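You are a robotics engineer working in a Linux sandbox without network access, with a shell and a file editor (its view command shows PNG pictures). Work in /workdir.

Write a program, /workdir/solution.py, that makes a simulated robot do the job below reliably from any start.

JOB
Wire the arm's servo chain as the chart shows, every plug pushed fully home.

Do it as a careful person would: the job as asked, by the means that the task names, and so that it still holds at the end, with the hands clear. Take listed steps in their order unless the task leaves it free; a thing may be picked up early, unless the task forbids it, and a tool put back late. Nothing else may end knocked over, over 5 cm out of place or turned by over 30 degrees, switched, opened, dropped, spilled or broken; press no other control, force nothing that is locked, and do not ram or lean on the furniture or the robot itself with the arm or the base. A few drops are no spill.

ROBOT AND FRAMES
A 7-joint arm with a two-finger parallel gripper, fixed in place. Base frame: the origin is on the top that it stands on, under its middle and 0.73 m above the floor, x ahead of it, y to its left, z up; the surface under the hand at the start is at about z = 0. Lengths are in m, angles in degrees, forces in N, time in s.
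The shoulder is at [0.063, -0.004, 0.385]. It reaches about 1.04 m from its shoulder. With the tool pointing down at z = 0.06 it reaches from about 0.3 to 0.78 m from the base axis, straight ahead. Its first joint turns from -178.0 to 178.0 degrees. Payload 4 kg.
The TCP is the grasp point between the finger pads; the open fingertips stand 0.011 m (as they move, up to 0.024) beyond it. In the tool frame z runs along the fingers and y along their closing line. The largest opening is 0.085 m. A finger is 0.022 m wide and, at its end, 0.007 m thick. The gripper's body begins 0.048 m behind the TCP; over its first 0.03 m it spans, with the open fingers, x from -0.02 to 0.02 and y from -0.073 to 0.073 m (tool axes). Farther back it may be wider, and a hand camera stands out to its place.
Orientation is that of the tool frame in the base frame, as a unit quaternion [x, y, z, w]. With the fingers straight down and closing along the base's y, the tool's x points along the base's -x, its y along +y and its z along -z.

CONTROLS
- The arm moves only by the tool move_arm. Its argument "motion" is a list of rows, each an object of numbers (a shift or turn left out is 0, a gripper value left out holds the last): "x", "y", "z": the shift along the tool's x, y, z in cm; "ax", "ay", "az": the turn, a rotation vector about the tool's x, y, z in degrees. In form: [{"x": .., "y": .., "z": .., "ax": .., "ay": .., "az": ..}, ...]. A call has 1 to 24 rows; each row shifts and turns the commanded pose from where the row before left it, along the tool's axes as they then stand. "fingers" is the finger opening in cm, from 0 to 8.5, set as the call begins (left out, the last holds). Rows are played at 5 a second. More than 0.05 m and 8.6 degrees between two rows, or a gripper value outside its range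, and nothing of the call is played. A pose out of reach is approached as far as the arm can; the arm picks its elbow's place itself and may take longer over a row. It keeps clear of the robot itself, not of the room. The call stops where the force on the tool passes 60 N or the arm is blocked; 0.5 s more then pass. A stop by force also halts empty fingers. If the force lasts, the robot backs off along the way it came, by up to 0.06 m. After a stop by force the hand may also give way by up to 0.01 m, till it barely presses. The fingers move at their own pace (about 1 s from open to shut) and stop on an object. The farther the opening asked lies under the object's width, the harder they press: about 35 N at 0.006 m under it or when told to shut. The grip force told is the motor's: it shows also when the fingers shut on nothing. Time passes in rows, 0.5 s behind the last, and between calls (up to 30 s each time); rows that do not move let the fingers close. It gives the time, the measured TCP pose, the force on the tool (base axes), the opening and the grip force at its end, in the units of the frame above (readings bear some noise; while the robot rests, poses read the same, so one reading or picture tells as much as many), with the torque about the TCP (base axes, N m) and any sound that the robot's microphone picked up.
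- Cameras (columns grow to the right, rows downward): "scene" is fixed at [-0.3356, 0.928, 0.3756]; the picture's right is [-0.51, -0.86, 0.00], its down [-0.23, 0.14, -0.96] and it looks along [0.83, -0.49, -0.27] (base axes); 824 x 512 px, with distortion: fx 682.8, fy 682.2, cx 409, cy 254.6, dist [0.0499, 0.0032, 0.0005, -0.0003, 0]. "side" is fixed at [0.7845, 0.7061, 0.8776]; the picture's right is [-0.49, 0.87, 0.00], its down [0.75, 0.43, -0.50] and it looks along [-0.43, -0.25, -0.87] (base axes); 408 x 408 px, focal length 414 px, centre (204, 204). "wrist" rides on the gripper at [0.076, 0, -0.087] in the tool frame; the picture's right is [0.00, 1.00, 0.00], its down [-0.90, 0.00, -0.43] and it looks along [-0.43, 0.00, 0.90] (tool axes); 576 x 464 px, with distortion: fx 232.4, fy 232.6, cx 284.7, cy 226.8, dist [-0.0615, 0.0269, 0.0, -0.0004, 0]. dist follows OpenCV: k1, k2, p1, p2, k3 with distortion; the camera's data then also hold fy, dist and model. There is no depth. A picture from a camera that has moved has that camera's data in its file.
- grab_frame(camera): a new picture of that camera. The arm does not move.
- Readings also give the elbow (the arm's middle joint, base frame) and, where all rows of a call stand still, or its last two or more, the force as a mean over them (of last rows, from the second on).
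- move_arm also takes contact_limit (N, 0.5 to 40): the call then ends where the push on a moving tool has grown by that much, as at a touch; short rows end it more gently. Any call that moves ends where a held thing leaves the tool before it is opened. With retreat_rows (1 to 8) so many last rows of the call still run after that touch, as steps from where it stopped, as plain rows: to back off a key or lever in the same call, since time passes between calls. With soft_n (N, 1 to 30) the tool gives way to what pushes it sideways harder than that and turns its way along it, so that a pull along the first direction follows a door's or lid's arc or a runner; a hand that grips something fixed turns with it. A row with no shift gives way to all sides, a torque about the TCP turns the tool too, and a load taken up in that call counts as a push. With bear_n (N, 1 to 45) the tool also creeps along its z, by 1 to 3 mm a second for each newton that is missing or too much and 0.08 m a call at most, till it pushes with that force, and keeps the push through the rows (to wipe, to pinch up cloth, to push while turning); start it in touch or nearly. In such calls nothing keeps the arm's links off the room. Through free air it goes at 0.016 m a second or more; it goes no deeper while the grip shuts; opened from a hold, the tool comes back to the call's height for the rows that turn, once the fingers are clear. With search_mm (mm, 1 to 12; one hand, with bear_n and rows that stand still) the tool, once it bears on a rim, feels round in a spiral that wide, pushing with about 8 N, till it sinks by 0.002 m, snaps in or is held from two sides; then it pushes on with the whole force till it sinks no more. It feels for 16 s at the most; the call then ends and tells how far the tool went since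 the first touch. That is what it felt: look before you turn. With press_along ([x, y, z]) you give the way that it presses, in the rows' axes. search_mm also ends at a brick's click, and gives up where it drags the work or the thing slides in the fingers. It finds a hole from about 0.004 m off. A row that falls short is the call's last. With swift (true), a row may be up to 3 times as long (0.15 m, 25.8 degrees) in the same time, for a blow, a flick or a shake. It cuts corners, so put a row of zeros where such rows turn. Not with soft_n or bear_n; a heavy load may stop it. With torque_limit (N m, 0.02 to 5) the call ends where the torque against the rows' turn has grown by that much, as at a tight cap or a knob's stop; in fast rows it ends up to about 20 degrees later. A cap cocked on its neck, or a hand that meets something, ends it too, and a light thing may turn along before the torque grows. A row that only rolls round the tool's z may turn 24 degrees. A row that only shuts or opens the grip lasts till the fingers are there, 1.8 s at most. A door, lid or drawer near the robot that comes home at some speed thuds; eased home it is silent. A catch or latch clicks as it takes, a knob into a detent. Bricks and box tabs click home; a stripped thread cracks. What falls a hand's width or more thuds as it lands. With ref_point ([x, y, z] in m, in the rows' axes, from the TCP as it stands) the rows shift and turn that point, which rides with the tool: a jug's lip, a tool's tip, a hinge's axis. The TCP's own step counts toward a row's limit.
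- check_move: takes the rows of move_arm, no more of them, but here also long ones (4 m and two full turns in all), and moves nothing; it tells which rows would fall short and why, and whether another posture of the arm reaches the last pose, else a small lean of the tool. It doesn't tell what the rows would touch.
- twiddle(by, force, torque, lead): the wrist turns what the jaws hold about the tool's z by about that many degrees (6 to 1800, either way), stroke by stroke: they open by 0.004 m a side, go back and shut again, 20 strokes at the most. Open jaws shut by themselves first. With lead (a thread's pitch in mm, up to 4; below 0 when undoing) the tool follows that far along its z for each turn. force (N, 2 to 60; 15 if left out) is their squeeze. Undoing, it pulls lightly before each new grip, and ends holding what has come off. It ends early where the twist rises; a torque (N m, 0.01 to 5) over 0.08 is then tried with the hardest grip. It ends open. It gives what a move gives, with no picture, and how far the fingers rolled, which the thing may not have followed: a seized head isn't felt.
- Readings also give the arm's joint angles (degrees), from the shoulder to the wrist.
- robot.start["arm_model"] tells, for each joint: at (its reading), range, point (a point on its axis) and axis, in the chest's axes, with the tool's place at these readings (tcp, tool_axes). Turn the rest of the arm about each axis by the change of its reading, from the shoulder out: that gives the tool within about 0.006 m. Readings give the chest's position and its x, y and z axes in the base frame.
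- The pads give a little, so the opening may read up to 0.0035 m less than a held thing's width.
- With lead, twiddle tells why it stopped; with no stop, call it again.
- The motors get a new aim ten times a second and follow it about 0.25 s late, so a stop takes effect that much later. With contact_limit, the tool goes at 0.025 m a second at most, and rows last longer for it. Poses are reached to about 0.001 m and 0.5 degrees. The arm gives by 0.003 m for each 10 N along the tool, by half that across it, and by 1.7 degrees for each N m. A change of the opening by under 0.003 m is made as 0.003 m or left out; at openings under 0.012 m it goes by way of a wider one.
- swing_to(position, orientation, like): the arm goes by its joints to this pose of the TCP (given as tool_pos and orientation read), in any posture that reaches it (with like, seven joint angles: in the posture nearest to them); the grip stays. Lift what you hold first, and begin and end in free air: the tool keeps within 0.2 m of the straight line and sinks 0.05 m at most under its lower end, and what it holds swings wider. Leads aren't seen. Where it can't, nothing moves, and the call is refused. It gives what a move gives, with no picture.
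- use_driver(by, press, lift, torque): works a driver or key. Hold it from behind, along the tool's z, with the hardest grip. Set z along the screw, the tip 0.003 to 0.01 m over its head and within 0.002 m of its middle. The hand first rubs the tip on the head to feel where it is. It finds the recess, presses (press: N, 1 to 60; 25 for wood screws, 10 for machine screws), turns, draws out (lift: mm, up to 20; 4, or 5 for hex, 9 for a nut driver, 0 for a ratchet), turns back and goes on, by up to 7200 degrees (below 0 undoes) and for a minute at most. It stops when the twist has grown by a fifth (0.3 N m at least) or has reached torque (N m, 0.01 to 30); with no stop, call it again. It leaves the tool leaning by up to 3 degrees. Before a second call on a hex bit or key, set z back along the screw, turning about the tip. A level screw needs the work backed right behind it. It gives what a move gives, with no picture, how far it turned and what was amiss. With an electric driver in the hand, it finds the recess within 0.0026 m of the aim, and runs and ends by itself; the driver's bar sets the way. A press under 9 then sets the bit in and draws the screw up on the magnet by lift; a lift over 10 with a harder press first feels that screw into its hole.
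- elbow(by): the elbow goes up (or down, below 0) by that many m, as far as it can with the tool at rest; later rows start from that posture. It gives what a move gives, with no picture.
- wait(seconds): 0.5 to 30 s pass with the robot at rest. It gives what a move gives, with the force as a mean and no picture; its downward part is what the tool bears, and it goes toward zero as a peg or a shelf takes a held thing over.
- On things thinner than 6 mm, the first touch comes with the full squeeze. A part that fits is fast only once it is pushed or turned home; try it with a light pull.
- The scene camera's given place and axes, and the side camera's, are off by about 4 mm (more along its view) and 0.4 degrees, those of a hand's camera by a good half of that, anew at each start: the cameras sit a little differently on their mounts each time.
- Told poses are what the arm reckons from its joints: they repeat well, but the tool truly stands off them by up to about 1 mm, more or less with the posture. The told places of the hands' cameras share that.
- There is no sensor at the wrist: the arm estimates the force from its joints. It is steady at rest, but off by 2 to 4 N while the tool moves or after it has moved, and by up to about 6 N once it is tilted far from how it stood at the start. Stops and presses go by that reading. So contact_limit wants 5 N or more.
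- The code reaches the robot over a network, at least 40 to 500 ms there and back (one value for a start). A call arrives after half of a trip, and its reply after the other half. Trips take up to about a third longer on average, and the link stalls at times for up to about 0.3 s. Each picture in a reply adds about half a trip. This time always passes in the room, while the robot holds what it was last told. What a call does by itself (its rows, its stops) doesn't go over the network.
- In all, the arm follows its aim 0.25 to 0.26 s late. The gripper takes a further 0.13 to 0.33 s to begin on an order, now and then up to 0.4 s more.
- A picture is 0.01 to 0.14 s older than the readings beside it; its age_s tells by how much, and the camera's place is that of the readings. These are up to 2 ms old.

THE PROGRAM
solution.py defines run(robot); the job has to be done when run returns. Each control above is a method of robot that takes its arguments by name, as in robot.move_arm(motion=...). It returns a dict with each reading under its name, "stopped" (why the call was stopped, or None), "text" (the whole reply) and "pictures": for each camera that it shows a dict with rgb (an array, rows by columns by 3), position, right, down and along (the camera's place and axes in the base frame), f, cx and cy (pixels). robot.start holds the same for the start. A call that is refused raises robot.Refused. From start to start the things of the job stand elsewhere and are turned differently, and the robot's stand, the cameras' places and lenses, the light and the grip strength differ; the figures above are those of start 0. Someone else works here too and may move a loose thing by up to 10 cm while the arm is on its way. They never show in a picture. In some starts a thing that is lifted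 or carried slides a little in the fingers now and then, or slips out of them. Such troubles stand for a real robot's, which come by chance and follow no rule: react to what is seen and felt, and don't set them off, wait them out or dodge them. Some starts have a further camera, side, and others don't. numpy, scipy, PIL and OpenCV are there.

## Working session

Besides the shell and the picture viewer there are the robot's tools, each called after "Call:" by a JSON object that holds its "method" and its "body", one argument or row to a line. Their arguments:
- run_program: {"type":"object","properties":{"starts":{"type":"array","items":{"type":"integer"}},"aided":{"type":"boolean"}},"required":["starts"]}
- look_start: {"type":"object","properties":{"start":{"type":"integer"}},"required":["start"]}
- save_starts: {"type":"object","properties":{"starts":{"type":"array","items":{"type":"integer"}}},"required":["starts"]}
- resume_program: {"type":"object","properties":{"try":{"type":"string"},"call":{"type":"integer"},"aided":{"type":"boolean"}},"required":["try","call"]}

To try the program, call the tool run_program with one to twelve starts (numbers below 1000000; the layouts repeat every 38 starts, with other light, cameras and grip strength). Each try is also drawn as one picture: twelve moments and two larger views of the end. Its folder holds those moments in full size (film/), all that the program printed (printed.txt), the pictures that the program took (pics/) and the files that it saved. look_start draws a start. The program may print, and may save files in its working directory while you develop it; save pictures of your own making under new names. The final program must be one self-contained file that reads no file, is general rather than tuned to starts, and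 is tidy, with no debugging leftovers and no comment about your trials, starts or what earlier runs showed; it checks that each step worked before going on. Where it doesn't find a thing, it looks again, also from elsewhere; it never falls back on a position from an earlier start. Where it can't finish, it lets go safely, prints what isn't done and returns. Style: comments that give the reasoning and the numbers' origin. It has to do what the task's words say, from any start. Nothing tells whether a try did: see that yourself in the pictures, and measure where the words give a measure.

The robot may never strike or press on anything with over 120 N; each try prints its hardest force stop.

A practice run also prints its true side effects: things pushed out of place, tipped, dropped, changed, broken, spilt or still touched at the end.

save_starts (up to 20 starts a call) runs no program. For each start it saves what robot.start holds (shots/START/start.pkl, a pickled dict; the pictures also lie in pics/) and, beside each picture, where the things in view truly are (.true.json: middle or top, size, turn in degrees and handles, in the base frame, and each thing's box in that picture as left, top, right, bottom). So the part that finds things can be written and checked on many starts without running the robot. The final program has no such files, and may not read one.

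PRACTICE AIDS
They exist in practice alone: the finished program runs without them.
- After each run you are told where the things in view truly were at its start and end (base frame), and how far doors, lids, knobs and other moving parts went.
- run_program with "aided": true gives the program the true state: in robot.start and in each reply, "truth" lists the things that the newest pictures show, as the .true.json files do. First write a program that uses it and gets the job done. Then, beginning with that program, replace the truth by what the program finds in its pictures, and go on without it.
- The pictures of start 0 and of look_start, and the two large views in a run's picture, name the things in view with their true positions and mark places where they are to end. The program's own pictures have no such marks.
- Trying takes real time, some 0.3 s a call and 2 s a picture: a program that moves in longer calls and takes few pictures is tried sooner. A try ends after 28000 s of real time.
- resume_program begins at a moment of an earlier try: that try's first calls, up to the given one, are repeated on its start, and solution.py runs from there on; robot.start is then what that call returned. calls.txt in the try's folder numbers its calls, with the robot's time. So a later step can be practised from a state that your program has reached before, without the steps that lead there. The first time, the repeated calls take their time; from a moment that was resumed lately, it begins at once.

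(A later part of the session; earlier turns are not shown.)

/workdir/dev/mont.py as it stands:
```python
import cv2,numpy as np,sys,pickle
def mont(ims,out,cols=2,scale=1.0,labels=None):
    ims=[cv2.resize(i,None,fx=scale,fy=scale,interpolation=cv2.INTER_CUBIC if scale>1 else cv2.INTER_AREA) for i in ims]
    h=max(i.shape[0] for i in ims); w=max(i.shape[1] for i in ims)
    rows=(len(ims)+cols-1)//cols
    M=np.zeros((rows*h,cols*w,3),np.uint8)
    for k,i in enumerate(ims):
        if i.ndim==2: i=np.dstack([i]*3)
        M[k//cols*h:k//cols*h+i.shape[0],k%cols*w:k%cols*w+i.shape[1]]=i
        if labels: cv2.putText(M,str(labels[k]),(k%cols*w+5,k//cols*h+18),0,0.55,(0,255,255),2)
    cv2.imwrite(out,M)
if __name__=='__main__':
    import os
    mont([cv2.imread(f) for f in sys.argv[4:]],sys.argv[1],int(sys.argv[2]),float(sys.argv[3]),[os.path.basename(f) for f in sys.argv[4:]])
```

```bash
cd /workdir; cat src/g_job.py dev/hook.py
```

```text
# ---------------------------------------------------------------------------- the job

class Retry(Exception):
    """A step did not work out; the hand is empty, and a new look will tell how to go on."""


def locate_rail(arm):
    """Find the rail, work in its frame from then on, and return the servos' numbers."""
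    views = [View(picture, on_hand=name == "wrist") for name, picture in arm.robot.start["pictures"].items()]
    rough = find_rail(views)
    high = arm.goal.copy()
    high[2] = max(high[2], 0.33)  # the fingers pass over the chart, which is 0.265 m high
    arm.move(arm.drawn_in(high), fingers=WIDE_OPEN)
    bearing = np.arctan2(high[1], high[0])
    for swing in np.radians([0, 45, -45, -90, 90]):
        if rough is not None:
            break
        arm.move(np.array([*(0.5 * heading(bearing + swing) + 0.4 * UP), high[3] + swing, 0, 0]))
        views.append(View(arm.picture()))
        rough = find_rail(views)
    if rough is None:
        raise Trouble("the rail of modules is not to be seen")
    arm.use_frame(rough)
    for x, y in ((0.09, 0.25), (0.09, 0.10), (0.17, 0.20), (0.03, 0.35)):
        arm.move(arm.drawn_in(camera_pose((x, y, 0.41))))
        arm.reply = arm.robot.elbow(by=0.3)
        rough = find_rail([View(arm.picture())])
        if rough is None:
            continue
        arm.use_frame(rough)
        pictures = []
        for y, yaw in zip(np.linspace(0.06, 0.46, 5), np.radians([30, -30, 0, 30, -30])):
            # From 0.21 m, half way between above and in front.
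            eye = (0, y, SOCKET_Z) + 0.21 * np.sqrt(0.5) * (heading(yaw) + UP)
            arm.move(arm.drawn_in(camera_pose(eye, yaw, np.radians(25))))
            pictures.append(arm.picture())
        measured = measure_rail(pictures, rough)
        if measured is None:
            continue
        arm.use_frame(measured[0])
        arm.mount = measured[1]
        numbers = read_servo_numbers([View(picture, *measured) for picture in pictures])
        if numbers is not None:
            return numbers
    raise Trouble("the sockets or the servos' numbers could not be made out")


def connections(numbers):
    """The chart's leads in its order: a name, the colour and the two sockets."""
    servo_in = {number: BUS_SOCKET + 1 + 2 * place for place, number in enumerate(numbers)}
    chart = [("battery DC to controller DC", "red", DC_SOCKETS),
             ("BUS to 1 IN", "white", (BUS_SOCKET, servo_in[1]))]
    return chart + [(f"{n} OUT to {n + 1} IN", "white", (servo_in[n] + 1, servo_in[n + 1])) for n in (1, 2, 3)]


def slide_in_hand(before, after, plug):
    """How far a held plug's sleeve has moved across the hand camera's view."""
    corners = before.project(plug.pose[:3] + grid([0.004, 0.026], [-0.007, 0.007], [0.004]) @ plug.axes.T)
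    (left, top), (right, bottom) = corners.min(axis=0).astype(int), corners.max(axis=0).astype(int) + 1
    patch = before.rgb[top:bottom, left:right, 0]
    match = cv2.matchTemplate(after.rgb[top - 24:bottom + 24, left - 2:right + 2, 0], patch,
                              cv2.TM_CCOEFF_NORMED).max(axis=1)
    if match.max() < 0.6:
        return np.inf
    return abs(np.argmax(match) - 24) * np.linalg.norm(plug.pose[:3] - before.position) / before.focal[1]


def aim_error(view, away, socket, roll):
    """How far to the side of where it was thought to be the socket is from the held plug.

    `away` leads from the plug's place in the socket to its place now. Seeing both in one
    picture cancels the errors of the camera's mount and of the arm.
    """
    hole = FaceMap(view, SOCKET_Y[socket] + np.array([-0.02, 0.02]), 0.02).peak(socket, socket_point(socket), 0.003)
    plug = Plug("", np.array([*(socket_point(socket) + (BODY_HALF[0], 0, 0) + away), 0, 0, roll]))
    along, across, up = plug.axes.T
    ys = spread(0.013, 0.0001)
    top = plane(plug.pose[:3] + BODY_HALF[2] * up, across, along, ys, spread(0.008, 0.001))
    slope = np.gradient(ndimage.gaussian_filter1d(view.sample(view.rgb, top)[..., 0].mean(axis=0), 4))
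    left, right = (ys[np.argmax(-side * slope * (np.abs(ys - side * 0.0075) < 0.0025))] for side in (-1, 1))
    if hole is None or not 0.013 < right - left < 0.017:
        return 0.0
    return hole[1] - SOCKET_Y[socket] - (left + right) / 2


class Job:
    # The hand camera's place and the hand's pitch in degrees: a row straight over the
    # sockets and a row over the bench's edge, so that most places are seen from three sides.
    SURVEY = [(0.05, 0.04, 0.30, -10), (0.24, 0.13, 0.32, -3), (0.05, 0.26, 0.30, -10),
              (0.24, 0.39, 0.32, -3), (0.05, 0.48, 0.30, -10)]

    def __init__(self, arm, chart):
        self.arm, self.chart = arm, chart
        self.seated = {}  # socket: the plug that snapped into it
        self.leads = []
        self.setbacks = 0  # since the last plug went in

    # -- looking

    def survey(self):
        """Find all five leads anew; if one is missing, look again from between the places."""
        arm, views = self.arm, []
        for offset in ((0, 0, 0), (0.06, 0.09, -0.04), (0.03, -0.10, 0.03)):
            places = self.SURVEY if arm.goal[1] < 0.26 else self.SURVEY[::-1]
            views = views[-len(places):] if self.setbacks % 2 else []
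            for *eye, pitch in places:
                pose = arm.drawn_in(camera_pose(np.add(eye, offset), 0.0, np.radians(pitch)))
                arm.move(pose, fingers=WIDE_OPEN)
                views.append(arm.look())
            leads = []
            for colour in ("red", "white"):
                evidence = Evidence(views, colour)
                plugs = [plug for plug in self.seated.values() if plug.colour == colour]
                loose = [plug for plug in find_plugs(evidence)
                         if all(np.linalg.norm(plug.pose[:3] - other.pose[:3]) > 0.02 for other in plugs)]
                leads += pair_up(evidence, plugs + loose, self.leads)
            if len(leads) == len(self.chart):
                break
        self.leads = leads

    def look_closely(self, plug, pose):
        """The plug as two near views show it; the second is from over the grasp's pose."""
        arm, axes = self.arm, tool_axes(pose)
        over = shifted(pose, -0.085 * axes[:, 2])  # the open fingers stay above the modules
        aside = min((shifted(over, 0.06 * side * axes[:, 1] + 0.015 * UP) for side in (-1, 1)), key=arm.overreach)
        views = []
        for place in (aside, over):
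            arm.move(arm.drawn_in(place))
            views.append(arm.look())
        outline = Outline(Evidence(views, plug.colour), plug.pose[:3], 0.001)
        pose = outline.fitted(plug.pose)
        if outline.contrast(pose) < 0.55 or np.linalg.norm((pose - plug.pose)[:2]) > 0.006:
            raise Retry("the plug is no longer where it was seen")
        if pose[2] < BODY_HALF[2] + 0.002:
            pose[[2, 4, 5]] = BODY_HALF[2], 0.0, 0.0
        return Plug(plug.colour, pose)

    # -- handling

    def take(self, grasp):
        arm = self.arm
        back = -tool_axes(grasp.pose)[:, 2]
        arm.move(shifted(grasp.pose, 0.075 * back), fingers=grasp.opening, rest=2)
        arm.move(shifted(grasp.pose, 0.035 * back))
        landed = arm.move(grasp.pose, contact_limit=10)
        if landed:
            arm.grip(0.0)
        if not landed or not grasp.width - 0.0035 < arm.opening < grasp.width + 0.002:
            self.let_go(grasp.opening)
            raise Retry("the fingers did not close on the lead alone")

    def let_go(self, opening):
        """Open no wider than needed, and leave along the fingers."""
        arm = self.arm
        arm.grip(opening)
        arm.move(shifted(arm.goal, -0.1 * tool_axes(arm.goal)[:, 2]))

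    def shift(self, lead, plug, socket):
        """Drag a plug along the bench to where it can be picked."""
        around = Surroundings(self.leads, lead, plug)
        plan = plan_shift(self.arm, around, lead, plug, socket)
        if plan is None:
            raise Retry("no way to get at the plug")
        grasp, end = plan
        self.look_closely(plug, grasp.pose)
        self.take(grasp)
        self.arm.move(shifted(grasp.pose, 0.002 * UP))
        self.arm.move(shifted(end, 0.002 * UP), contact_limit=12)
        # A plug that its cable turns back may jam between jaws that open only a little.
        roomy = [opening for opening in (0.038, 0.048) if min(around.clearances(end, opening)) > 0]
        self.let_go(max([grasp.opening] + roomy))

    def plug_in(self, lead, seen, socket):
        arm, around = self.arm, Surroundings(self.leads, lead, seen)
        plug = self.look_closely(seen, plan_pick(arm, around, seen, socket).pose)
        grasp = plan_pick(arm, around, plug, socket)
        if grasp is None:
            return self.shift(lead, seen, socket)
        seat = seat_pose(arm, plug, grasp, socket)
        self.take(grasp)
        # The plug lies in the hand as the hand really stood, but centred between the pads.
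        missed = (arm.pose - grasp.pose)[:3] @ tool_axes(grasp.pose) * (1, 0, 1)
        seat = shifted(seat, tool_axes(seat) @ missed)
        gripped = arm.look(on_hand=False)
        free = arm.drawn_in(shifted(arm.goal, around.over_nose(plug) * plug.axes[:, 0] + 0.001 * UP))
        front = shifted(seat, (NOSE[plug.colour] + 0.012, 0, 0))
        rise = around.carry_height(free, front)
        way = [free, shifted(free, max(rise - plug.pose[2], 0) * UP), shifted(front, (rise - SOCKET_Z) * UP), front]
        arm.move(*way, step=0.02)
        if arm.opening < 0.01:
            self.let_go(0.026)
            raise Retry("the plug slipped out of the fingers")
        view = arm.look(on_hand=False)
        seat[1] += aim_error(view, arm.pose[:3] - seat[:3], socket, seat[5])
        if slide_in_hand(gripped, view, plug) < 0.0015 and self.push_home(seat, plug.colour):
            self.seated[socket] = Plug(plug.colour, np.array([BODY_HALF[0], SOCKET_Y[socket], SOCKET_Z, 0, 0, seat[5]]),
                                       socket=socket)
            self.let_go(0.026)
            return
        # Lay it back where it was, to take it afresh.
        arm.move(*way[::-1][:-1], shifted(free, 0.015 * UP), step=0.02)
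        arm.move(free, contact_limit=6)
        self.let_go(grasp.opening)
        raise Retry("the plug did not sit right in the fingers")

    def push_home(self, seat, colour):
        """Push the held plug in till it snaps. True if it did, and then the arm is unloaded."""
        arm, nose = self.arm, NOSE[colour]
        # The socket takes a nose that is up to 2 mm off.
        for dy, dz in ((0, 0), (0, 0.003), (0, -0.003), (0.002, 0), (-0.002, 0), (0, 0.0055)):
            aim = shifted(seat, (0, dy, dz))
            arm.move(shifted(aim, (nose + 0.005, 0, 0)), step=0.01)
            aim[1:3] += (arm.goal - arm.pose)[1:3]
            idle = arm.force[0]
            # The arm gives 0.75 mm for each N: 11 mm too far makes 15 N on the socket's rim.
            arm.move(shifted(aim, (nose - 0.011, 0, 0)), step=0.004, pressing=True)
            snapped = arm.hears("snap")
            if seat[0] + nose - arm.pose[0] > 0.003:
                for push in (18, 23, 27, 31, 35):
                    if not snapped:
                        deeper = shifted(arm.goal, (-0.0007 * max(push - (arm.force[0] - idle), 2), 0, 0))
                        deeper[4] = aim[4] + np.radians(0.09) * push  # the hand tips by that much
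                        arm.move(deeper, step=0.004, pressing=True)
                        snapped = arm.hears("snap")
            if snapped:
                aim[0] = arm.pose[0]
                arm.move(aim, step=0.005, pressing=True)
                return True
            arm.move(shifted(aim, (nose + 0.005, 0, 0)), step=0.008)
        return False

    # -- deciding

    def next_move(self, colour, sockets):
        """The lead, its plug and the socket to go on with, and whether it can be picked."""
        begun = [lead for lead in self.leads if lead.sockets & set(sockets)]
        if begun:
            socket, = set(sockets) - set(self.seated)
            choices = [(0.0, begun[0], plug, socket) for plug in begun[0].plugs if plug.socket is None]
        elif not set(sockets) & set(self.seated):
            choices = []
            for lead in self.leads:
                if lead.plugs[0].colour == colour and not lead.sockets:
                    # The left plug goes left, so the loop is not twisted. The one that has
                    # farther to go is first: it pulls the other along and does not push it.
                    ends = list(zip(sorted(lead.plugs, key=lambda plug: plug.pose[1]), sorted(sockets)))
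                    ways = [abs(plug.pose[1] - SOCKET_Y[socket]) for plug, socket in ends]
                    place = np.mean([plug.pose[1] for plug in lead.plugs])
                    choices += [(place - 0.1 * way, lead, *end) for way, end in zip(ways, ends)]
        else:
            choices = []
        ranked = []
        for cost, lead, plug, socket in choices:
            grasp = plan_pick(self.arm, Surroundings(self.leads, lead, plug), plug, socket)
            ranked.append((cost + (0.15 if grasp is None else 0.05 * grasp.cost), lead, plug, socket, grasp is not None))
        if not ranked:
            raise Retry("the lead was not found")
        return min(ranked, key=lambda choice: choice[0])[1:]

    def missing(self):
        return [line for line in self.chart if not set(line[2]) <= set(self.seated)]

    def work(self):
        while True:
            self.survey()
            if not self.missing():
                return
            name, colour, sockets = self.missing()[0]
            try:
                lead, plug, socket, pickable = self.next_move(colour, sockets)
                if pickable:
                    self.plug_in(lead, plug, socket)
                    self.setbacks = 0
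                    continue
                self.shift(lead, plug, socket)
            except Retry as reason:
                print(f"{name}: {reason}")
            self.setbacks += 1
            if self.setbacks > 8:
                raise Trouble(f"{name} would not go in")


def run(robot):
    arm = Arm(robot)
    job = None
    try:
        job = Job(arm, connections(locate_rail(arm)))
        job.work()
        print("All five leads are plugged in.")
    except Trouble as reason:
        print(f"Stopped: {reason}.")


# ---- development hooks
import pickle as _pk, time as _tm, traceback as _tb
_run=run
def run(robot):
    L=dict(pics=[],ev=[]); F=open('trace.txt','w'); st={'truth':None,'clock':0}
    def say(*a):
        F.write('%6.1f '%st['clock']+' '.join(str(x) for x in a)+'\n'); F.flush()
    def f6(p): return '(%.1f %.1f %.1f|%.0f %.0f %.0f)'%(*(np.array(p[:3])*1e3),*np.degrees(p[3:6]))
    def picture(self):
        o=self.robot.grab_frame(camera='wrist'); p=o['pictures']['wrist']
        st['truth']=o.get('truth')
        L['pics'].append(dict({k:v for k,v in p.items() if k!='rgb'},truth=o.get('truth'),frame=self.frame.copy(),mount=self.mount.copy(),tool=self.pose,opening=self.opening,clock=st['clock']))
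        return p
    Arm.picture=picture
    om=Arm.move
    def move(self,*poses,**k):
        r=om(self,*poses,**k); st['clock']=self.reply['clock']
        if k.get('pressing') or not r or self.heard or np.linalg.norm(self.pose[:3]-self.goal[:3])>0.005:
            say('   mv',f6(self.goal),'at',f6(self.pose),'F',np.round(self.force,1),'w %.1f'%(self.opening*1e3),self.reply['stopped'] or '',self.heard or '')
        return r
    Arm.move=move
    def wrapm(cls,name,fn):
        o=getattr(cls,name)
        def w(self,*a,**k):
            n0=len(L['pics']); t=_tm.process_time()
            if name=='push_home': st['verbose']=True
            try: r=o(self,*a,**k)
            except Retry as e:
                say(name,'RETRY',e,'pics',n0,len(L['pics'])); raise
            finally: st['verbose']=False
            fn(self,a,r,n0,_tm.process_time()-t); return r
        setattr(cls,name,w)
    def sv(self,a,r,n0,t):
        L['ev'].append(dict(kind='survey',pics=(n0,len(L['pics'])),seated={k:(p.colour,p.pose) for k,p in self.seated.items()},leads=[([(p.colour,p.pose,p.socket,p.fit) for p in l.plugs],l.cable,l.cost) for l in self.leads]))
        say('survey',len([e for e in L['ev'] if e['kind']=='survey'])-1,'pics',n0,len(L['pics']),'cpu %.0f'%t,'costs',[round(l.cost) for l in self.leads],[sorted(l.sockets) for l in self.leads if l.sockets])
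    wrapm(Job,'survey',sv)
    def lc(self,a,r,n0,t):
        L['ev'].append(dict(kind='close',pics=(n0,len(L['pics'])),colour=r.colour,guess=a[0].pose,pose=r.pose)); say(' close',f6(r.pose),'pics',n0)
    wrapm(Job,'look_closely',lc)
    wrapm(Job,'next_move',lambda self,a,r,n0,t: say('next',r[1].colour,f6(r[1].pose),'->',r[2],'pick' if r[3] else 'SHIFT'))
    wrapm(Job,'take',lambda self,a,r,n0,t: say(' take',f6(a[0].pose),'open %.0f cost %.2f w %.1f'%(a[0].opening*1e3,a[0].cost,self.arm.opening*1e3)))
    wrapm(Job,'push_home',lambda self,a,r,n0,t: say(' push',f6(a[0]),r))
    wrapm(Job,'plug_in',lambda *a: None)
    wrapm(Job,'shift',lambda self,a,r,n0,t: say(' shifted to',f6(self.arm.goal)))
    g=globals(); os_=g['slide_in_hand']
    def sl(*a):
        r=os_(*a); say(' slide',np.round(np.array(r)*1e3,1),'pic',len(L['pics'])-1); return r
    g['slide_in_hand']=sl
    oa=g['aim_error']
    def ae(*a):
        r=oa(*a); say(' aim %.2f'%(r*1e3)); return r
    g['aim_error']=ae
    try: _run(robot)
    except Exception:
        say(_tb.format_exc()); print('CRASH')
    finally: _pk.dump(L,open('log.pkl','wb'))
```

```bash
cd /workdir; cat src/c_rail.py
```

```text
# ---------------------------------------------------------------------------- the rail

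def hue_layers(view):
    """How yellow, blue, colourless and green each pixel is, and whether it is in view.

    Shares of the pixel's brightness are used, so that shade and sun count alike. The
    palest things are taken as white, against the camera's colour cast.
    """
    rgb = cv2.GaussianBlur(view.rgb, (0, 0), 1.0)
    paleness = rgb.min(axis=-1)
    white = np.median(rgb[paleness >= np.percentile(paleness, 97)], axis=0) + 1
    red, green, blue = np.moveaxis(rgb * white.mean() / white, -1, 0)
    total = red + green + blue + 30
    yellow = ramp((np.minimum(red, green) - blue) / total, 0.10, 0.20)
    bluish = ramp((blue - red) / total, 0.08, 0.18) * ramp((blue - green) / total, 0.02, 0.07)
    bench = ramp((green - red) / total, 0.015, 0.05) * ramp((green - blue) / total, -0.01, 0.02)
    grey = (1 - bench) * (1 - yellow) * (1 - bluish)
    layers = np.dstack([yellow, bluish, grey, bench]) * view.clear[..., None]
    return layers.astype(np.float32)


def rail_score(views, layers, poses):
    """How well the rail at each pose explains the pictures.

    The chart shows the same row of colours, but only the real row has the bench in front.
    """
    def top(module):
        return grid(spread(0.016, 0.016) - MODULE_DEPTH / 2,
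                    MODULE_Y[module] + spread(0.4, 0.2) * MODULE_WIDTH[module], [MODULE_TOP])

    parts = [top(0), top(1), np.vstack([top(m)[::2] for m in range(2, 6)]),
             grid([0.05, 0.10], np.linspace(0.0, 0.5, 8), [0.0])]
    total = np.zeros(len(poses))
    for view, layer in zip(views, layers):
        shares = []
        for index, part in enumerate(parts):
            points = placed(poses, part)
            found = view.sample(np.ascontiguousarray(layer[..., index]), points).sum(axis=1)
            visible = view.sample(view.clear, points).sum(axis=1)
            # Servos and bench that are out of the picture count half.
            benefit = 0.5 * (len(part) - visible) if index >= 2 else 0.0
            shares.append((found + benefit) / len(part))
        total += np.prod(shares, axis=0)
    return total


def find_rail(views):
    """The rail's rough base pose (x, y, angle) from its colours, or None."""
    layers = [hue_layers(view) for view in views]
    axis = spread(1.0, 0.008)  # all that the arm could reach
    floor = plane((0, 0, MODULE_TOP), (1, 0, 0), (0, 1, 0), axis, axis)
    yellow = sum(view.sample(layer, floor)[..., 0] for view, layer in zip(views, layers))
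    yellow = ndimage.uniform_filter(yellow, 4)
    seeds = floor[yellow > 0.6][:, :2]
    if not len(seeds):
        return None
    seeds = seeds[np.argsort(-yellow[yellow > 0.6])[:600]]
    angles = np.radians(np.arange(0, 360, 4.0))
    poses = np.column_stack([np.repeat(seeds, len(angles), axis=0), np.tile(angles, len(seeds))])
    poses[:, :2] += MODULE_DEPTH / 2 * heading(poses[:, 2])[:, :2]
    # The blue top beside the yellow one weeds out most poses cheaply.
    middle = placed(poses, np.array([[-MODULE_DEPTH / 2, MODULE_Y[1], MODULE_TOP]]))[:, 0]
    poses = poses[sum(view.sample(layer, middle)[:, 1] for view, layer in zip(views, layers)) > 0.5]
    if not len(poses):
        return None
    best = poses[np.argmax(rail_score(views, layers, poses))]
    poses = best + grid(spread(0.015, 0.003), spread(0.015, 0.003), np.radians(spread(5, 0.5)))
    score = rail_score(views, layers, poses)
    if score.max() < 0.25:
        return None
    return poses[score > 0.95 * score.max()].mean(axis=0)


FACE_PIXEL = 0.0005


def socket_template(round_hole):
    """A socket's pale 21 x 16 mm plate with its dark hole, and 2 mm of the face round it."""
    y, z = np.abs(np.meshgrid(spread(0.0125, FACE_PIXEL), spread(0.010, FACE_PIXEL)))
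    plate = ramp(np.maximum(y - 0.0105, z - 0.008), 0.0005, -0.0005)
    hole = np.hypot(y, z) - 0.0032 if round_hole else np.maximum(y - 0.0065, z - 0.0045)
    return cv2.GaussianBlur((plate * ramp(hole, -0.0005, 0.0005)).astype(np.float32), (0, 0), 1.2)


class FaceMap:
    """How much each place of the modules' face plane looks like a socket in one view."""

    def __init__(self, view, y_range=(-0.06, 0.60), z_reach=0.04):
        self.view = view
        self.y = np.arange(*y_range, FACE_PIXEL)
        self.z = SOCKET_Z + spread(z_reach, FACE_PIXEL)
        points = plane((0, 0, 0), (0, 1, 0), UP, self.y, self.z)
        # The plates are pale in all three colours, the yellow, blue and black faces are not.
        pale = view.sample(view.rgb, points).min(axis=-1)
        hidden = view.sample(view.clear, points) < 0.99
        self.match = []
        for round_hole in (False, True):
            template = socket_template(round_hole)
            margins = [(side // 2, side // 2) for side in template.shape]
            match = np.pad(cv2.matchTemplate(pale, template, cv2.TM_CCOEFF_NORMED), margins)
            match[ndimage.maximum_filter(hidden, template.shape)] = 0.0
            self.match.append(match)

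    def likeness(self, socket, points):
        """The match where the rays to these supposed places of a socket cut the plane."""
        eye = self.view.position
        cut = eye + (points - eye) * (eye[0] / (eye[0] - points[..., :1]))
        index = [(cut[..., 2] - self.z[0]) / FACE_PIXEL, (cut[..., 1] - self.y[0]) / FACE_PIXEL]
        return ndimage.map_coordinates(self.match[socket in DC_SOCKETS], index, order=1)

    def peak(self, socket, near, reach):
        """The best match within reach of a supposed place, or None if it is a poor one."""
        match = self.match[socket in DC_SOCKETS]
        eye = self.view.position
        cut = eye + (near - eye) * (eye[0] / (eye[0] - near[0]))
        inside = np.outer(np.abs(self.z - cut[2]) <= reach, np.abs(self.y - cut[1]) <= reach)
        row, column = np.unravel_index(np.argmax(match * inside), match.shape)
        if not inside[row, column] or match[row, column] < 0.6:
            return None
        around = match[row - 1:row + 2, column - 1:column + 2]
        if around.max() > match[row, column] or around.min() <= 0:
            return None

        def vertex(before, middle, after):
            return 0.5 * (before - after) / min(before - 2 * middle + after, -1e-6) * FACE_PIXEL

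        return np.array([0.0, self.y[column] + vertex(*around[1]), self.z[row] + vertex(*around[:, 1])])


def socket_point(socket):
    return np.array([0.0, SOCKET_Y[socket], SOCKET_Z])


def measure_rail(pictures, rough):
    """The rail's exact base pose and the hand camera's mount error, or None.

    The pictures are taken with the hand turned both ways, so an error of the mount
    shifts the sockets differently in each and can be told from a shift of the rail.
    """
    sockets = np.array([socket_point(k) for k in range(len(SOCKET_Y))])
    frame = np.asarray(rough, float)
    for reach in (0.024, 0.004):
        faces = [FaceMap(View(picture, frame)) for picture in pictures]
        # Shifts of both ends of the rail out of the plane, and of the whole along it.
        ends = grid(*[spread(reach, reach / 12)] * 3)
        poses = np.column_stack([ends[:, 0], ends[:, 2], (ends[:, 0] - ends[:, 1]) / SOCKET_Y[-1]])
        supposed = placed(poses, sockets)
        score = sum(np.maximum(face.likeness(k, supposed[:, k]), 0) ** 2
                    for face in faces for k in range(len(sockets)))
        best = poses[np.argmax(score)]
        frame = np.append(placed(frame, best[None] * (1, 1, 0))[0, :2], frame[2] + best[2])
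    sightings = []
    for picture in pictures:
        face = FaceMap(View(picture, frame))
        peaks = {k: face.peak(k, point, 0.005) for k, point in enumerate(sockets)}
        found = [k for k, peak in peaks.items() if peak is not None]
        if found:
            pixels = face.view.project(np.array([peaks[k] for k in found]))
            sightings.append((dict(picture, rgb=np.zeros((1, 1, 3))), found, pixels))
    seen = {k for _, found, _ in sightings for k in found}
    # A row shifted by one socket or one servo would leave those at its ends unseen.
    if len(sightings) < 3 or len(seen) < len(sockets) - 2 or not seen & set(DC_SOCKETS):
        return None
    usual_error = np.repeat([0.002, 0.004], 3)  # of the mount, in m and rad, from the robot's data

    def misfit(unknown):
        errors = [View(picture, unknown[:3], unknown[3:], on_hand=False).project(sockets[found]) - pixels
                  for picture, found, pixels in sightings]
        return np.concatenate([2 * np.vstack(errors).ravel(), unknown[3:] / usual_error])

    fit = optimize.least_squares(misfit, np.append(frame, np.zeros(6)), loss="soft_l1", x_scale=0.001)
    return fit.x[:3], fit.x[3:]


# The numbers on the servos' tops as pen strokes, in mm to the right and down from the middle.
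DIGIT_STROKES = {
    1: [[(-7, -7), (0, -11), (0, 11)], [(-7, 11), (7, 11)]],
    2: [[(-7, -7), (-4, -11), (3, -11), (6, -7), (5, -2), (-5, 7), (-7, 11), (7, 11)]],
    3: [[(-7, -7), (-4, -11), (3, -11), (6, -7), (4, -2), (-2, 0), (5, 2), (7, 6), (4, 11),
         (-4, 11), (-7, 7)]],
    4: [[(4, 12), (4, -11), (2, -11), (-8, 5), (9, 5)]],
}


def read_servo_numbers(views):
    """The servos' numbers in the order in which they stand, or None if unreadable."""
    templates = []
    for strokes in DIGIT_STROKES.values():
        image = np.zeros((33, 25), np.uint8)
        cv2.polylines(image, [np.array(s, np.int32) + (12, 16) for s in strokes], False, 255, 3)
        templates.append(cv2.GaussianBlur(image.astype(np.float32), (0, 0), 1.2))
    likeness = np.zeros((4, 4))
    for servo, middle in enumerate(MODULE_Y[2:]):
        # The number stands on the top's left half, beside the horn.
        points = plane((-MODULE_DEPTH / 2, middle - 0.017, MODULE_TOP), (0, 1, 0), (1, 0, 0),
                       spread(0.016, 0.001), spread(0.020, 0.001))
        for view in views:
            if view.sample(view.clear, points).min() > 0.99:
                patch = view.sample(view.rgb, points).mean(axis=-1)
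                match = [cv2.matchTemplate(patch, t, cv2.TM_CCOEFF_NORMED).max() for t in templates]
                likeness[servo] = np.maximum(likeness[servo], match)
    servos, digits = optimize.linear_sum_assignment(-likeness)
    # Three clear numbers settle the fourth.
    if np.sort(likeness[servos, digits])[1] < 0.6:
        return None
    return [int(digit) + 1 for digit in digits]
```

```bash
cd /workdir; cat src/d_plugs.py; cat dev/lib.py dev/t9.py; ls runs | tail -20
```

```text
# ---------------------------------------------------------------------------- the plugs

def lead_evidence(view):
    """For each colour of lead, two layers: how much a pixel looks like it, and counts."""
    red, green, blue = np.moveaxis(np.log(cv2.GaussianBlur(view.rgb, (0, 0), 0.6) + 10), -1, 0)
    side = 2 * int(0.025 * view.focal[0] / view.position[2]) + 1
    square = np.ones((side, side), np.uint8)

    def above_ground(image):
        """What stands out from its surroundings and is under 50 mm wide."""
        return image - cv2.morphologyEx(cv2.GaussianBlur(image, (0, 0), 2.0), cv2.MORPH_OPEN, square)

    # Differences of logarithms depend neither on the light nor on a colour cast.
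    # The red lead is 0.8 to 1.1 redder than the bench, a white one 0.3, a brown floor 0.45.
    redder = red - green - np.percentile(red - green, 15)
    is_red = ramp(redder, 0.45, 0.8) * ramp(above_ground(redder), 0.1, 0.25)
    near_red = cv2.dilate(is_red, np.ones((5, 5), np.uint8))
    # Paler and less green than the bench: 0.3 on a plug's top, 0.17 on its shaded side.
    is_white = ramp(above_ground((red + blue) / 2 - 0.8 * green), 0.07, 0.2) * (1 - near_red)
    # Where a lead of the other colour shows, it may hide this one.
    return {"white": np.dstack([is_white, view.clear * (1 - near_red)]),
            "red": np.dstack([is_red, view.clear * (1 - is_white)])}


class Evidence:
    """What several views of the same still scene say about leads of one colour."""

    def __init__(self, views, colour):
        self.views, self.colour = views, colour
        self.layers = [lead_evidence(view)[colour] for view in views]

    def at(self, points):
        """Likeness and weight at points, a row for each view; the pale rail tells nothing."""
        values = []
        for view, layers in zip(self.views, self.layers):
            found = view.sample(layers, points)
            if self.colour == "white":
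                eye = view.position
                foot = eye + (points - eye) * (eye[2] / (eye[2] - points[..., 2:]))
                found[..., 1] *= (foot[..., 0] > RAIL_FRONT) | (np.abs(foot[..., 1] - 0.26) > RAIL_HALF)
            values.append(found)
        return np.moveaxis(np.array(values), -1, 0)


@dataclass(eq=False)
class Plug:
    colour: str
    pose: np.ndarray  # of the body's middle, as a tool's pose; its x points to the cable
    fit: float = 1.0
    socket: int = None

    @property
    def axes(self):
        return tool_axes(self.pose) @ FINGERS_DOWN

    def point(self, along):
        return self.pose[:3] + np.multiply.outer(along, self.axes[:, 0])


def outside_box(eyes, rays, middle, axes, half):
    """How far each ray passes outside a box (below 0: through it), by separating axes."""
    rays, offsets = rays @ axes, (eyes - middle) @ axes
    gaps = []
    for i, j in ((0, 1), (1, 2), (2, 0)):
        a, b = rays[:, i], rays[:, j]
        gap = np.abs(offsets[:, i] * b - offsets[:, j] * a) - half[i] * np.abs(b) - half[j] * np.abs(a)
        gaps.append(gap / (np.hypot(a, b) + 1e-9))
    return np.max(gaps, axis=0)


class Outline:
    """The rays of all views round one place, to compare a plug's outline with."""

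    def __init__(self, evidence, middle, pixel):
        self.colour = evidence.colour
        square = grid(spread(0.032, pixel), spread(0.032, pixel), [0.0])
        points = middle + square[np.linalg.norm(square, axis=1) < 0.032]
        likeness, weight = evidence.at(points)
        view, point = np.nonzero(weight > 0.5)
        self.likeness = likeness[view, point]
        self.eyes = np.array([v.position for v in evidence.views])[view]
        self.rays = points[point] - self.eyes
        self.rays /= np.linalg.norm(self.rays, axis=1, keepdims=True)
        self.area = pixel ** 2

    def gaps(self, pose, rays=slice(None)):
        """How far the rays pass outside the body with its sleeve, and outside the nose."""
        plug = Plug(self.colour, pose)
        axes = plug.axes
        body, sleeve, nose = (outside_box(self.eyes[rays], self.rays[rays], plug.point(along), axes, half)
                              for along, half in ((0.0, BODY_HALF), (0.017, (0.004, 0.0035, 0.0035)),
                                                  (-0.0195, (0.0065, 0.006, 0.004))))
        return np.minimum(body, sleeve), nose

    def near(self, pose):
        """The rays within 4 mm of the outline. The metal nose is now bright, now dark."""
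        gap, nose = self.gaps(pose)
        return gap, (gap < 0.004) & ((nose > 0.001) | (gap < 0) | (self.colour == "red"))

    def contrast(self, pose):
        """How much more the inside of the outline looks like a lead than its surroundings."""
        gap, near = self.near(pose)
        inside, around = self.likeness[near & (gap < -0.001)], self.likeness[near & (gap > 0.0015)]
        if min(len(inside), len(around)) * self.area < 1.5e-4:  # half of what one view gives
            return 0.0
        return inside.mean() - 0.7 * around.mean()

    def fitted(self, pose):
        """The pose near this one whose outline fits best."""
        for blur in (0.0012, 0.0006):
            rays = np.nonzero(self.near(pose)[1])[0]
            if len(rays) < 10:
                break

            def misfit(unknown, rays=rays, blur=blur):
                # The last unknown widens the outline, as glare does in the pictures.
                cover = special.expit((unknown[6] - self.gaps(unknown[:6], rays)[0]) / blur)
                # Where the views leave it open, a plug lies flat on the bench.
                flat = (unknown[[2, 4, 5, 6]] - (BODY_HALF[2], 0, 0, 0.0004)) / (0.01, 0.15, 0.08, 0.0005)
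                return np.concatenate([(cover - self.likeness[rays]) * np.sqrt(self.area) / 0.001, flat])

            pose = optimize.least_squares(misfit, np.append(pose, 0.0004), max_nfev=12, xtol=1e-4,
                                          x_scale=[0.001] * 3 + [0.07] * 3 + [0.001]).x[:6]
        return np.concatenate([pose[:3], wrap(pose[3:])])


def find_plugs(evidence, x_range=(0.015, 0.42), y_range=(-0.13, 0.72)):
    """The loose plugs of the evidence's colour, the clearest first."""
    cell = 0.002
    heights = np.array([0.0075, 0.016, 0.025, 0.034, 0.043])
    xs, ys = np.arange(*x_range, cell), np.arange(*y_range, cell)
    points = grid(xs, ys, heights).reshape(len(xs), len(ys), len(heights), 3)
    likeness, weight = evidence.at(points)
    # Only a plug's body is solid over 10 mm in all views that see the place.
    solid = (1 - (1 - likeness) * weight).min(axis=0) * (weight.sum(axis=0) > 0.9)
    solid = ndimage.uniform_filter(solid, (5, 5, 1))
    # More views, a wider blob and a lower place make the likelier middle.
    rank = (solid + 0.3 * ndimage.uniform_filter(solid, (5, 5, 1)) - 2 * heights
            + 0.1 * np.minimum(weight.sum(axis=0), 2))
    peaks = (solid > 0.75) & (rank == ndimage.maximum_filter(rank, (7, 7, 3)))
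    plugs = []
    for seed in points[peaks][np.argsort(-rank[peaks])][:40]:
        if any(np.linalg.norm((seed - plug.pose[:3])[:2]) < 0.012 for plug in plugs):
            continue
        outline = Outline(evidence, seed, 0.0015)
        best = max((np.array([*seed, yaw, 0, 0]) for yaw in np.radians(np.arange(0, 180, 15))),
                   key=outline.contrast)
        ways = [Plug(evidence.colour, outline.fitted(best + (0, 0, 0, turn, 0, 0))) for turn in (0, np.pi)]
        for plug in ways:
            plug.fit = outline.contrast(plug.pose)
        if max(plug.fit for plug in ways) < 0.6:
            continue
        # The end that a cable leaves from is the tail.
        costs = [Trace(evidence, plug, 0.06, beam=100).cost[-1].min() for plug in ways]
        plug = ways[np.argmin(np.array(costs) - 20 * np.array([plug.fit for plug in ways]))]
        if min(costs) < 12 and plug.fit > 0.6:
            plugs.append(plug)
    kept = []
    for plug in sorted(plugs, key=lambda plug: -plug.fit):
        if all(np.linalg.norm(plug.pose[:3] - other.pose[:3]) > 0.014 for other in kept):
            kept.append(plug)
    return kept


# ---------------------------------------------------------------------------- the cables

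TRACE_STEP = 0.005


class Trace:
    """The likeliest ways that a cable takes from a plug, by a beam search in 3D."""

    # Turns to the side and up in one step; the tightest is a bend of 10 mm radius.
    TURNS = np.radians(grid([-28, -16, -7, 0, 7, 16, 28], [-16, -6, 0, 6, 16]))

    def __init__(self, evidence, plug, length, beam=500):
        state = np.array([[*plug.point(SLEEVE_END), plug.pose[3], -plug.pose[4]]])
        self.states, self.cost, self.parent = [state], [np.zeros(1)], [np.zeros(1, int)]
        bending = 0.25 * (self.TURNS ** 2).sum(axis=1) / np.radians(16) ** 2
        for _ in range(round(length / TRACE_STEP)):
            angles = (state[:, None, 3:] + self.TURNS).reshape(-1, 2)
            parent = np.repeat(np.arange(len(state)), len(self.TURNS))
            points = state[parent, :3] + TRACE_STEP * self.direction(angles)
            likeness, weight = evidence.at(points)
            # A place that no view sees costs as much as a faint stretch of cable.
            unlike = ((-np.log(0.04 + 0.96 * likeness) * weight).sum(axis=0) + 0.15) / (weight.sum(axis=0) + 0.15)
            # A cable sags, but sinks below the bench only past its edge, 0.24 m out or more.
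            sunk = np.maximum(CABLE_RADIUS - points[:, 2], 0) * np.where(points[:, 0] < 0.24, 400, 10)
            cost = self.cost[-1][parent] + np.tile(bending, len(state)) + unlike + sunk + np.abs(points[:, 2])
            state = np.column_stack([points, angles])
            # Keep the best of each kind, or near copies of one way crowd out the others.
            order = np.argsort(cost)[:12 * beam]
            kinds = np.round(state[order] / (0.0025, 0.0025, 0.004, 0.25, 0.35)) @ 1000.0 ** np.arange(-2, 3)
            keep = order[np.sort(np.unique(kinds, return_index=True)[1])[:beam]]
            state = state[keep]
            self.states.append(state)
            self.cost.append(cost[keep])
            self.parent.append(parent[keep])

    @staticmethod
    def direction(angles):
        return heading(angles[:, 0]) * np.cos(angles[:, 1:]) + UP * np.sin(angles[:, 1:])

    def path(self, step, index):
        """The points from the plug to one state of one step."""
        points = []
        for k in range(step, -1, -1):
            points.append(self.states[k][index, :3])
            index = self.parent[k][index]
        return np.array(points[::-1])

    def joined(self, other):
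        """The cost and the points of the best cable that goes on to the other trace's plug.

        All cables are equally long. That tells them apart where they run side by side.
        """
        best = np.inf, None
        whole = round(CABLE_LENGTH / TRACE_STEP)
        for steps in range(whole - 4, whole + 5):
            mine, theirs = steps // 2, steps - steps // 2
            ends = [np.column_stack([s[:, :3] / 0.002, sign * self.direction(s[:, 3:]) / 0.3])
                    for s, sign in ((self.states[mine], 1), (other.states[theirs], -1))]
            cost = (distance.cdist(*ends, "sqeuclidean") + self.cost[mine][:, None] + other.cost[theirs]
                    + 0.5 * (steps - whole) ** 2)
            i, j = np.unravel_index(np.argmin(cost), cost.shape)
            if cost[i, j] < best[0]:
                best = cost[i, j], np.vstack([self.path(mine, i), other.path(theirs, j)[-2::-1]])
        return best


@dataclass(eq=False)
class Lead:
    plugs: tuple
    cable: np.ndarray  # from the first plug's sleeve to the second's
    cost: float

    def cable_from(self, plug):
        return self.cable if plug is self.plugs[0] else self.cable[::-1]

    def mate(self, plug):
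        return self.plugs[plug is self.plugs[0]]

    @property
    def sockets(self):
        return {plug.socket for plug in self.plugs} - {None}

    def lies_like(self, other):
        gaps = distance.cdist(*([plug.pose[:3] for plug in lead.plugs] for lead in (self, other)))
        return gaps.min(axis=1).max() < 0.006


def pair_up(evidence, plugs, known):
    """The leads that explain the plugs best, taken all together.

    Where two readings are about as good, a lead that was known to lie so keeps its ends.
    """
    traces = [Trace(evidence, plug, CABLE_LENGTH / 2 + 2 * TRACE_STEP) for plug in plugs]
    leads, costs = {}, {}
    for i, j in itertools.combinations(range(len(plugs)), 2):
        cost, cable = traces[i].joined(traces[j])
        lead = leads[i, j] = Lead((plugs[i], plugs[j]), cable, cost)
        costs[i, j] = cost - 10 * any(lead.lies_like(other) for other in known)

    @functools.cache
    def best(rest):
        if len(rest) < 2:
            return 40.0 * len(rest), []
        first, others = rest[0], rest[1:]
        cost, pairs = best(others)
        choices = [(cost + 40.0, pairs)]  # a clear cable costs 8 to 20
        for other in others:
            cost, pairs = best(tuple(k for k in others if k != other))
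            choices.append((cost + costs[first, other], pairs + [(first, other)]))
        return min(choices)

    return [leads[pair] for pair in best(tuple(range(len(plugs))))[1]]
import glob,sys,pickle,time,json
sys.path.insert(0,'/workdir/dev')
from mont import mont
_src=''.join(open(f).read() for f in sorted(glob.glob('/workdir/src/[a-y]_*.py')))
open('/workdir/dev/sol.py','w').write(_src)
import sol
from sol import *
def true_plugs(truths,frame):
    out={}
    for t in truths:
        if not t: continue
        for th in (t if isinstance(t,list) else t['things']):
            if th['name'] in('bus plug','power plug'):
                c=seen_from(frame,np.array([th['centre']]))[0]; yaw=wrap(np.radians(th['yaw']-90)-frame[2])
                c=c+heading(yaw)*(0.0025 if th['name']=='bus plug' else 0.001)
                out[tuple(th['centre'])]=('white' if th['name']=='bus plug' else 'red',c,yaw,th['tilt'],th['size'],th['foot_top_z'])
    return list(out.values())
def draw_plug(im,v,pose,col=(0,0,255),sc=1,off=(0,0)):
    p=Plug('white',pose); c=grid([-1,1],[-1,1],[-1,1])
    px=((v.project(pose[:3]+(c*BODY_HALF)@p.axes.T)-off+0.5)*sc-0.5)
    if np.abs(px).max()>5000: return
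    for i,j in itertools.combinations(range(8),2):
        if np.abs(c[i]-c[j]).sum()==2: cv2.line(im,tuple((px[i]*16).astype(int)),tuple((px[j]*16).astype(int)),col,1,cv2.LINE_AA,4)
def crop(v,c,half=24,sc=5,img=None):
    o=np.round(v.project(c)).astype(int)-half
    src=np.clip(v.rgb[...,::-1],0,255) if img is None else np.dstack([img]*3)*255
    src=cv2.copyMakeBorder(src.astype(np.uint8),200,200,200,200,0)
    o=np.clip(o,-200,500)
    return cv2.resize(src[o[1]+200:o[1]+200+2*half,o[0]+200:o[0]+200+2*half],None,fx=sc,fy=sc,interpolation=cv2.INTER_CUBIC),o
import os
class Run:
    def __init__(s,name):
        s.d=f'/workdir/runs/{name}'; s.L=pickle.load(open(s.d+'/log.pkl','rb'))
        s.files=[f for f in sorted(glob.glob(s.d+'/pics/*_wrist.png'),key=lambda f:int(os.path.basename(f).split('_')[0])) if not os.path.basename(f).startswith('000')]
        s.surveys=[e for e in s.L['ev'] if e['kind']=='survey']
    def pic(s,i): return dict(s.L['pics'][i],rgb=cv2.imread(s.files[i])[...,::-1].copy())
    def view(s,i,on_hand=True):
        p=s.pic(i); return View(p,p['frame'],p['mount'],on_hand)
    def views(s,k): return [s.view(i) for i in range(*s.surveys[k]['pics'])]
    def truth(s,a,b): return true_plugs([p['truth'] for p in s.L['pics'][a:b]],s.L['pics'][a]['frame'])
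    def drawn(s,k,which=2,lines=True):
        v=s.views(k)[which]; im=v.rgb[...,::-1].astype(np.uint8).copy()
        cols=[(0,255,255),(255,0,0),(255,0,255),(0,140,255),(255,255,0),(0,255,0)]
        for (pl,cab,c),col in zip(s.surveys[k]['leads'] if lines else [],cols):
            for q in v.project(cab[::2]):
                if abs(q).max()<2000: cv2.circle(im,tuple(np.round(q).astype(int)),1,col,-1)
        return im
from lib import *
import re
def edges(v):
    l=np.log(cv2.GaussianBlur(v.rgb,(0,0),0.8)+15)
    g=np.hypot(cv2.Sobel(l,-1,0,1),0.5*cv2.Sobel(l,-1,1,0)).max(-1)/8
    return g/(g+0.04)
for n in sys.argv[1:]:
    r=Run(n); out=[]
    for m in re.finditer(r'slide \S+ pic (\d+)',open(r.d+'/trace.txt').read()):
        i=int(m[1]); a,b=r.view(i-1,False),r.view(i,False)
        cl=[e for e in r.L['ev'] if e['kind']=='close' and e['pics'][1]<=i][-1]; plug=Plug(cl['colour'],cl['pose'])
        c=a.project(plug.pose[:3]+grid([-0.016,0.027],[-0.0055,0.0055],[0.005])@plug.axes.T)
        (l,t),(rr,bb)=c.min(0).astype(int),c.max(0).astype(int)+1
        M=cv2.matchTemplate(edges(b)[t-24:bb+24,l-2:rr+2],edges(a)[t:bb,l:rr],cv2.TM_CCOEFF_NORMED).max(1)
        k=np.argmax(M); tool=r.L['pics'][i]['tool']; s=int(np.argmin(abs(SOCKET_Y-tool[1])))
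        h=FaceMap(b,SOCKET_Y[s]+np.array([-.02,.02]),.02).peak(s,socket_point(s),.003)
        tp=min(r.truth(i,i+1),key=lambda t:np.linalg.norm(t[1]-tool[:3]))
        out.append('%d:%d(%.2f/%.2f)'%(i,k-24,M[k],np.delete(M,range(max(k-2,0),min(k+3,49))).max())+(' h%.1f,%.1f'%tuple((h-socket_point(s))[1:]*1e3) if h is not None else ' h-'))
    print(n,'  '.join(out))
005_start0
006_start0
007_start0
008_start0
008_start15
008_start28
008_start4
009_start0
009_start16
009_start23
009_start29
009_start3
009_start33
009_start6
009_start9
010_start0
010_start4
011_start0
011_start28
011_start4
```

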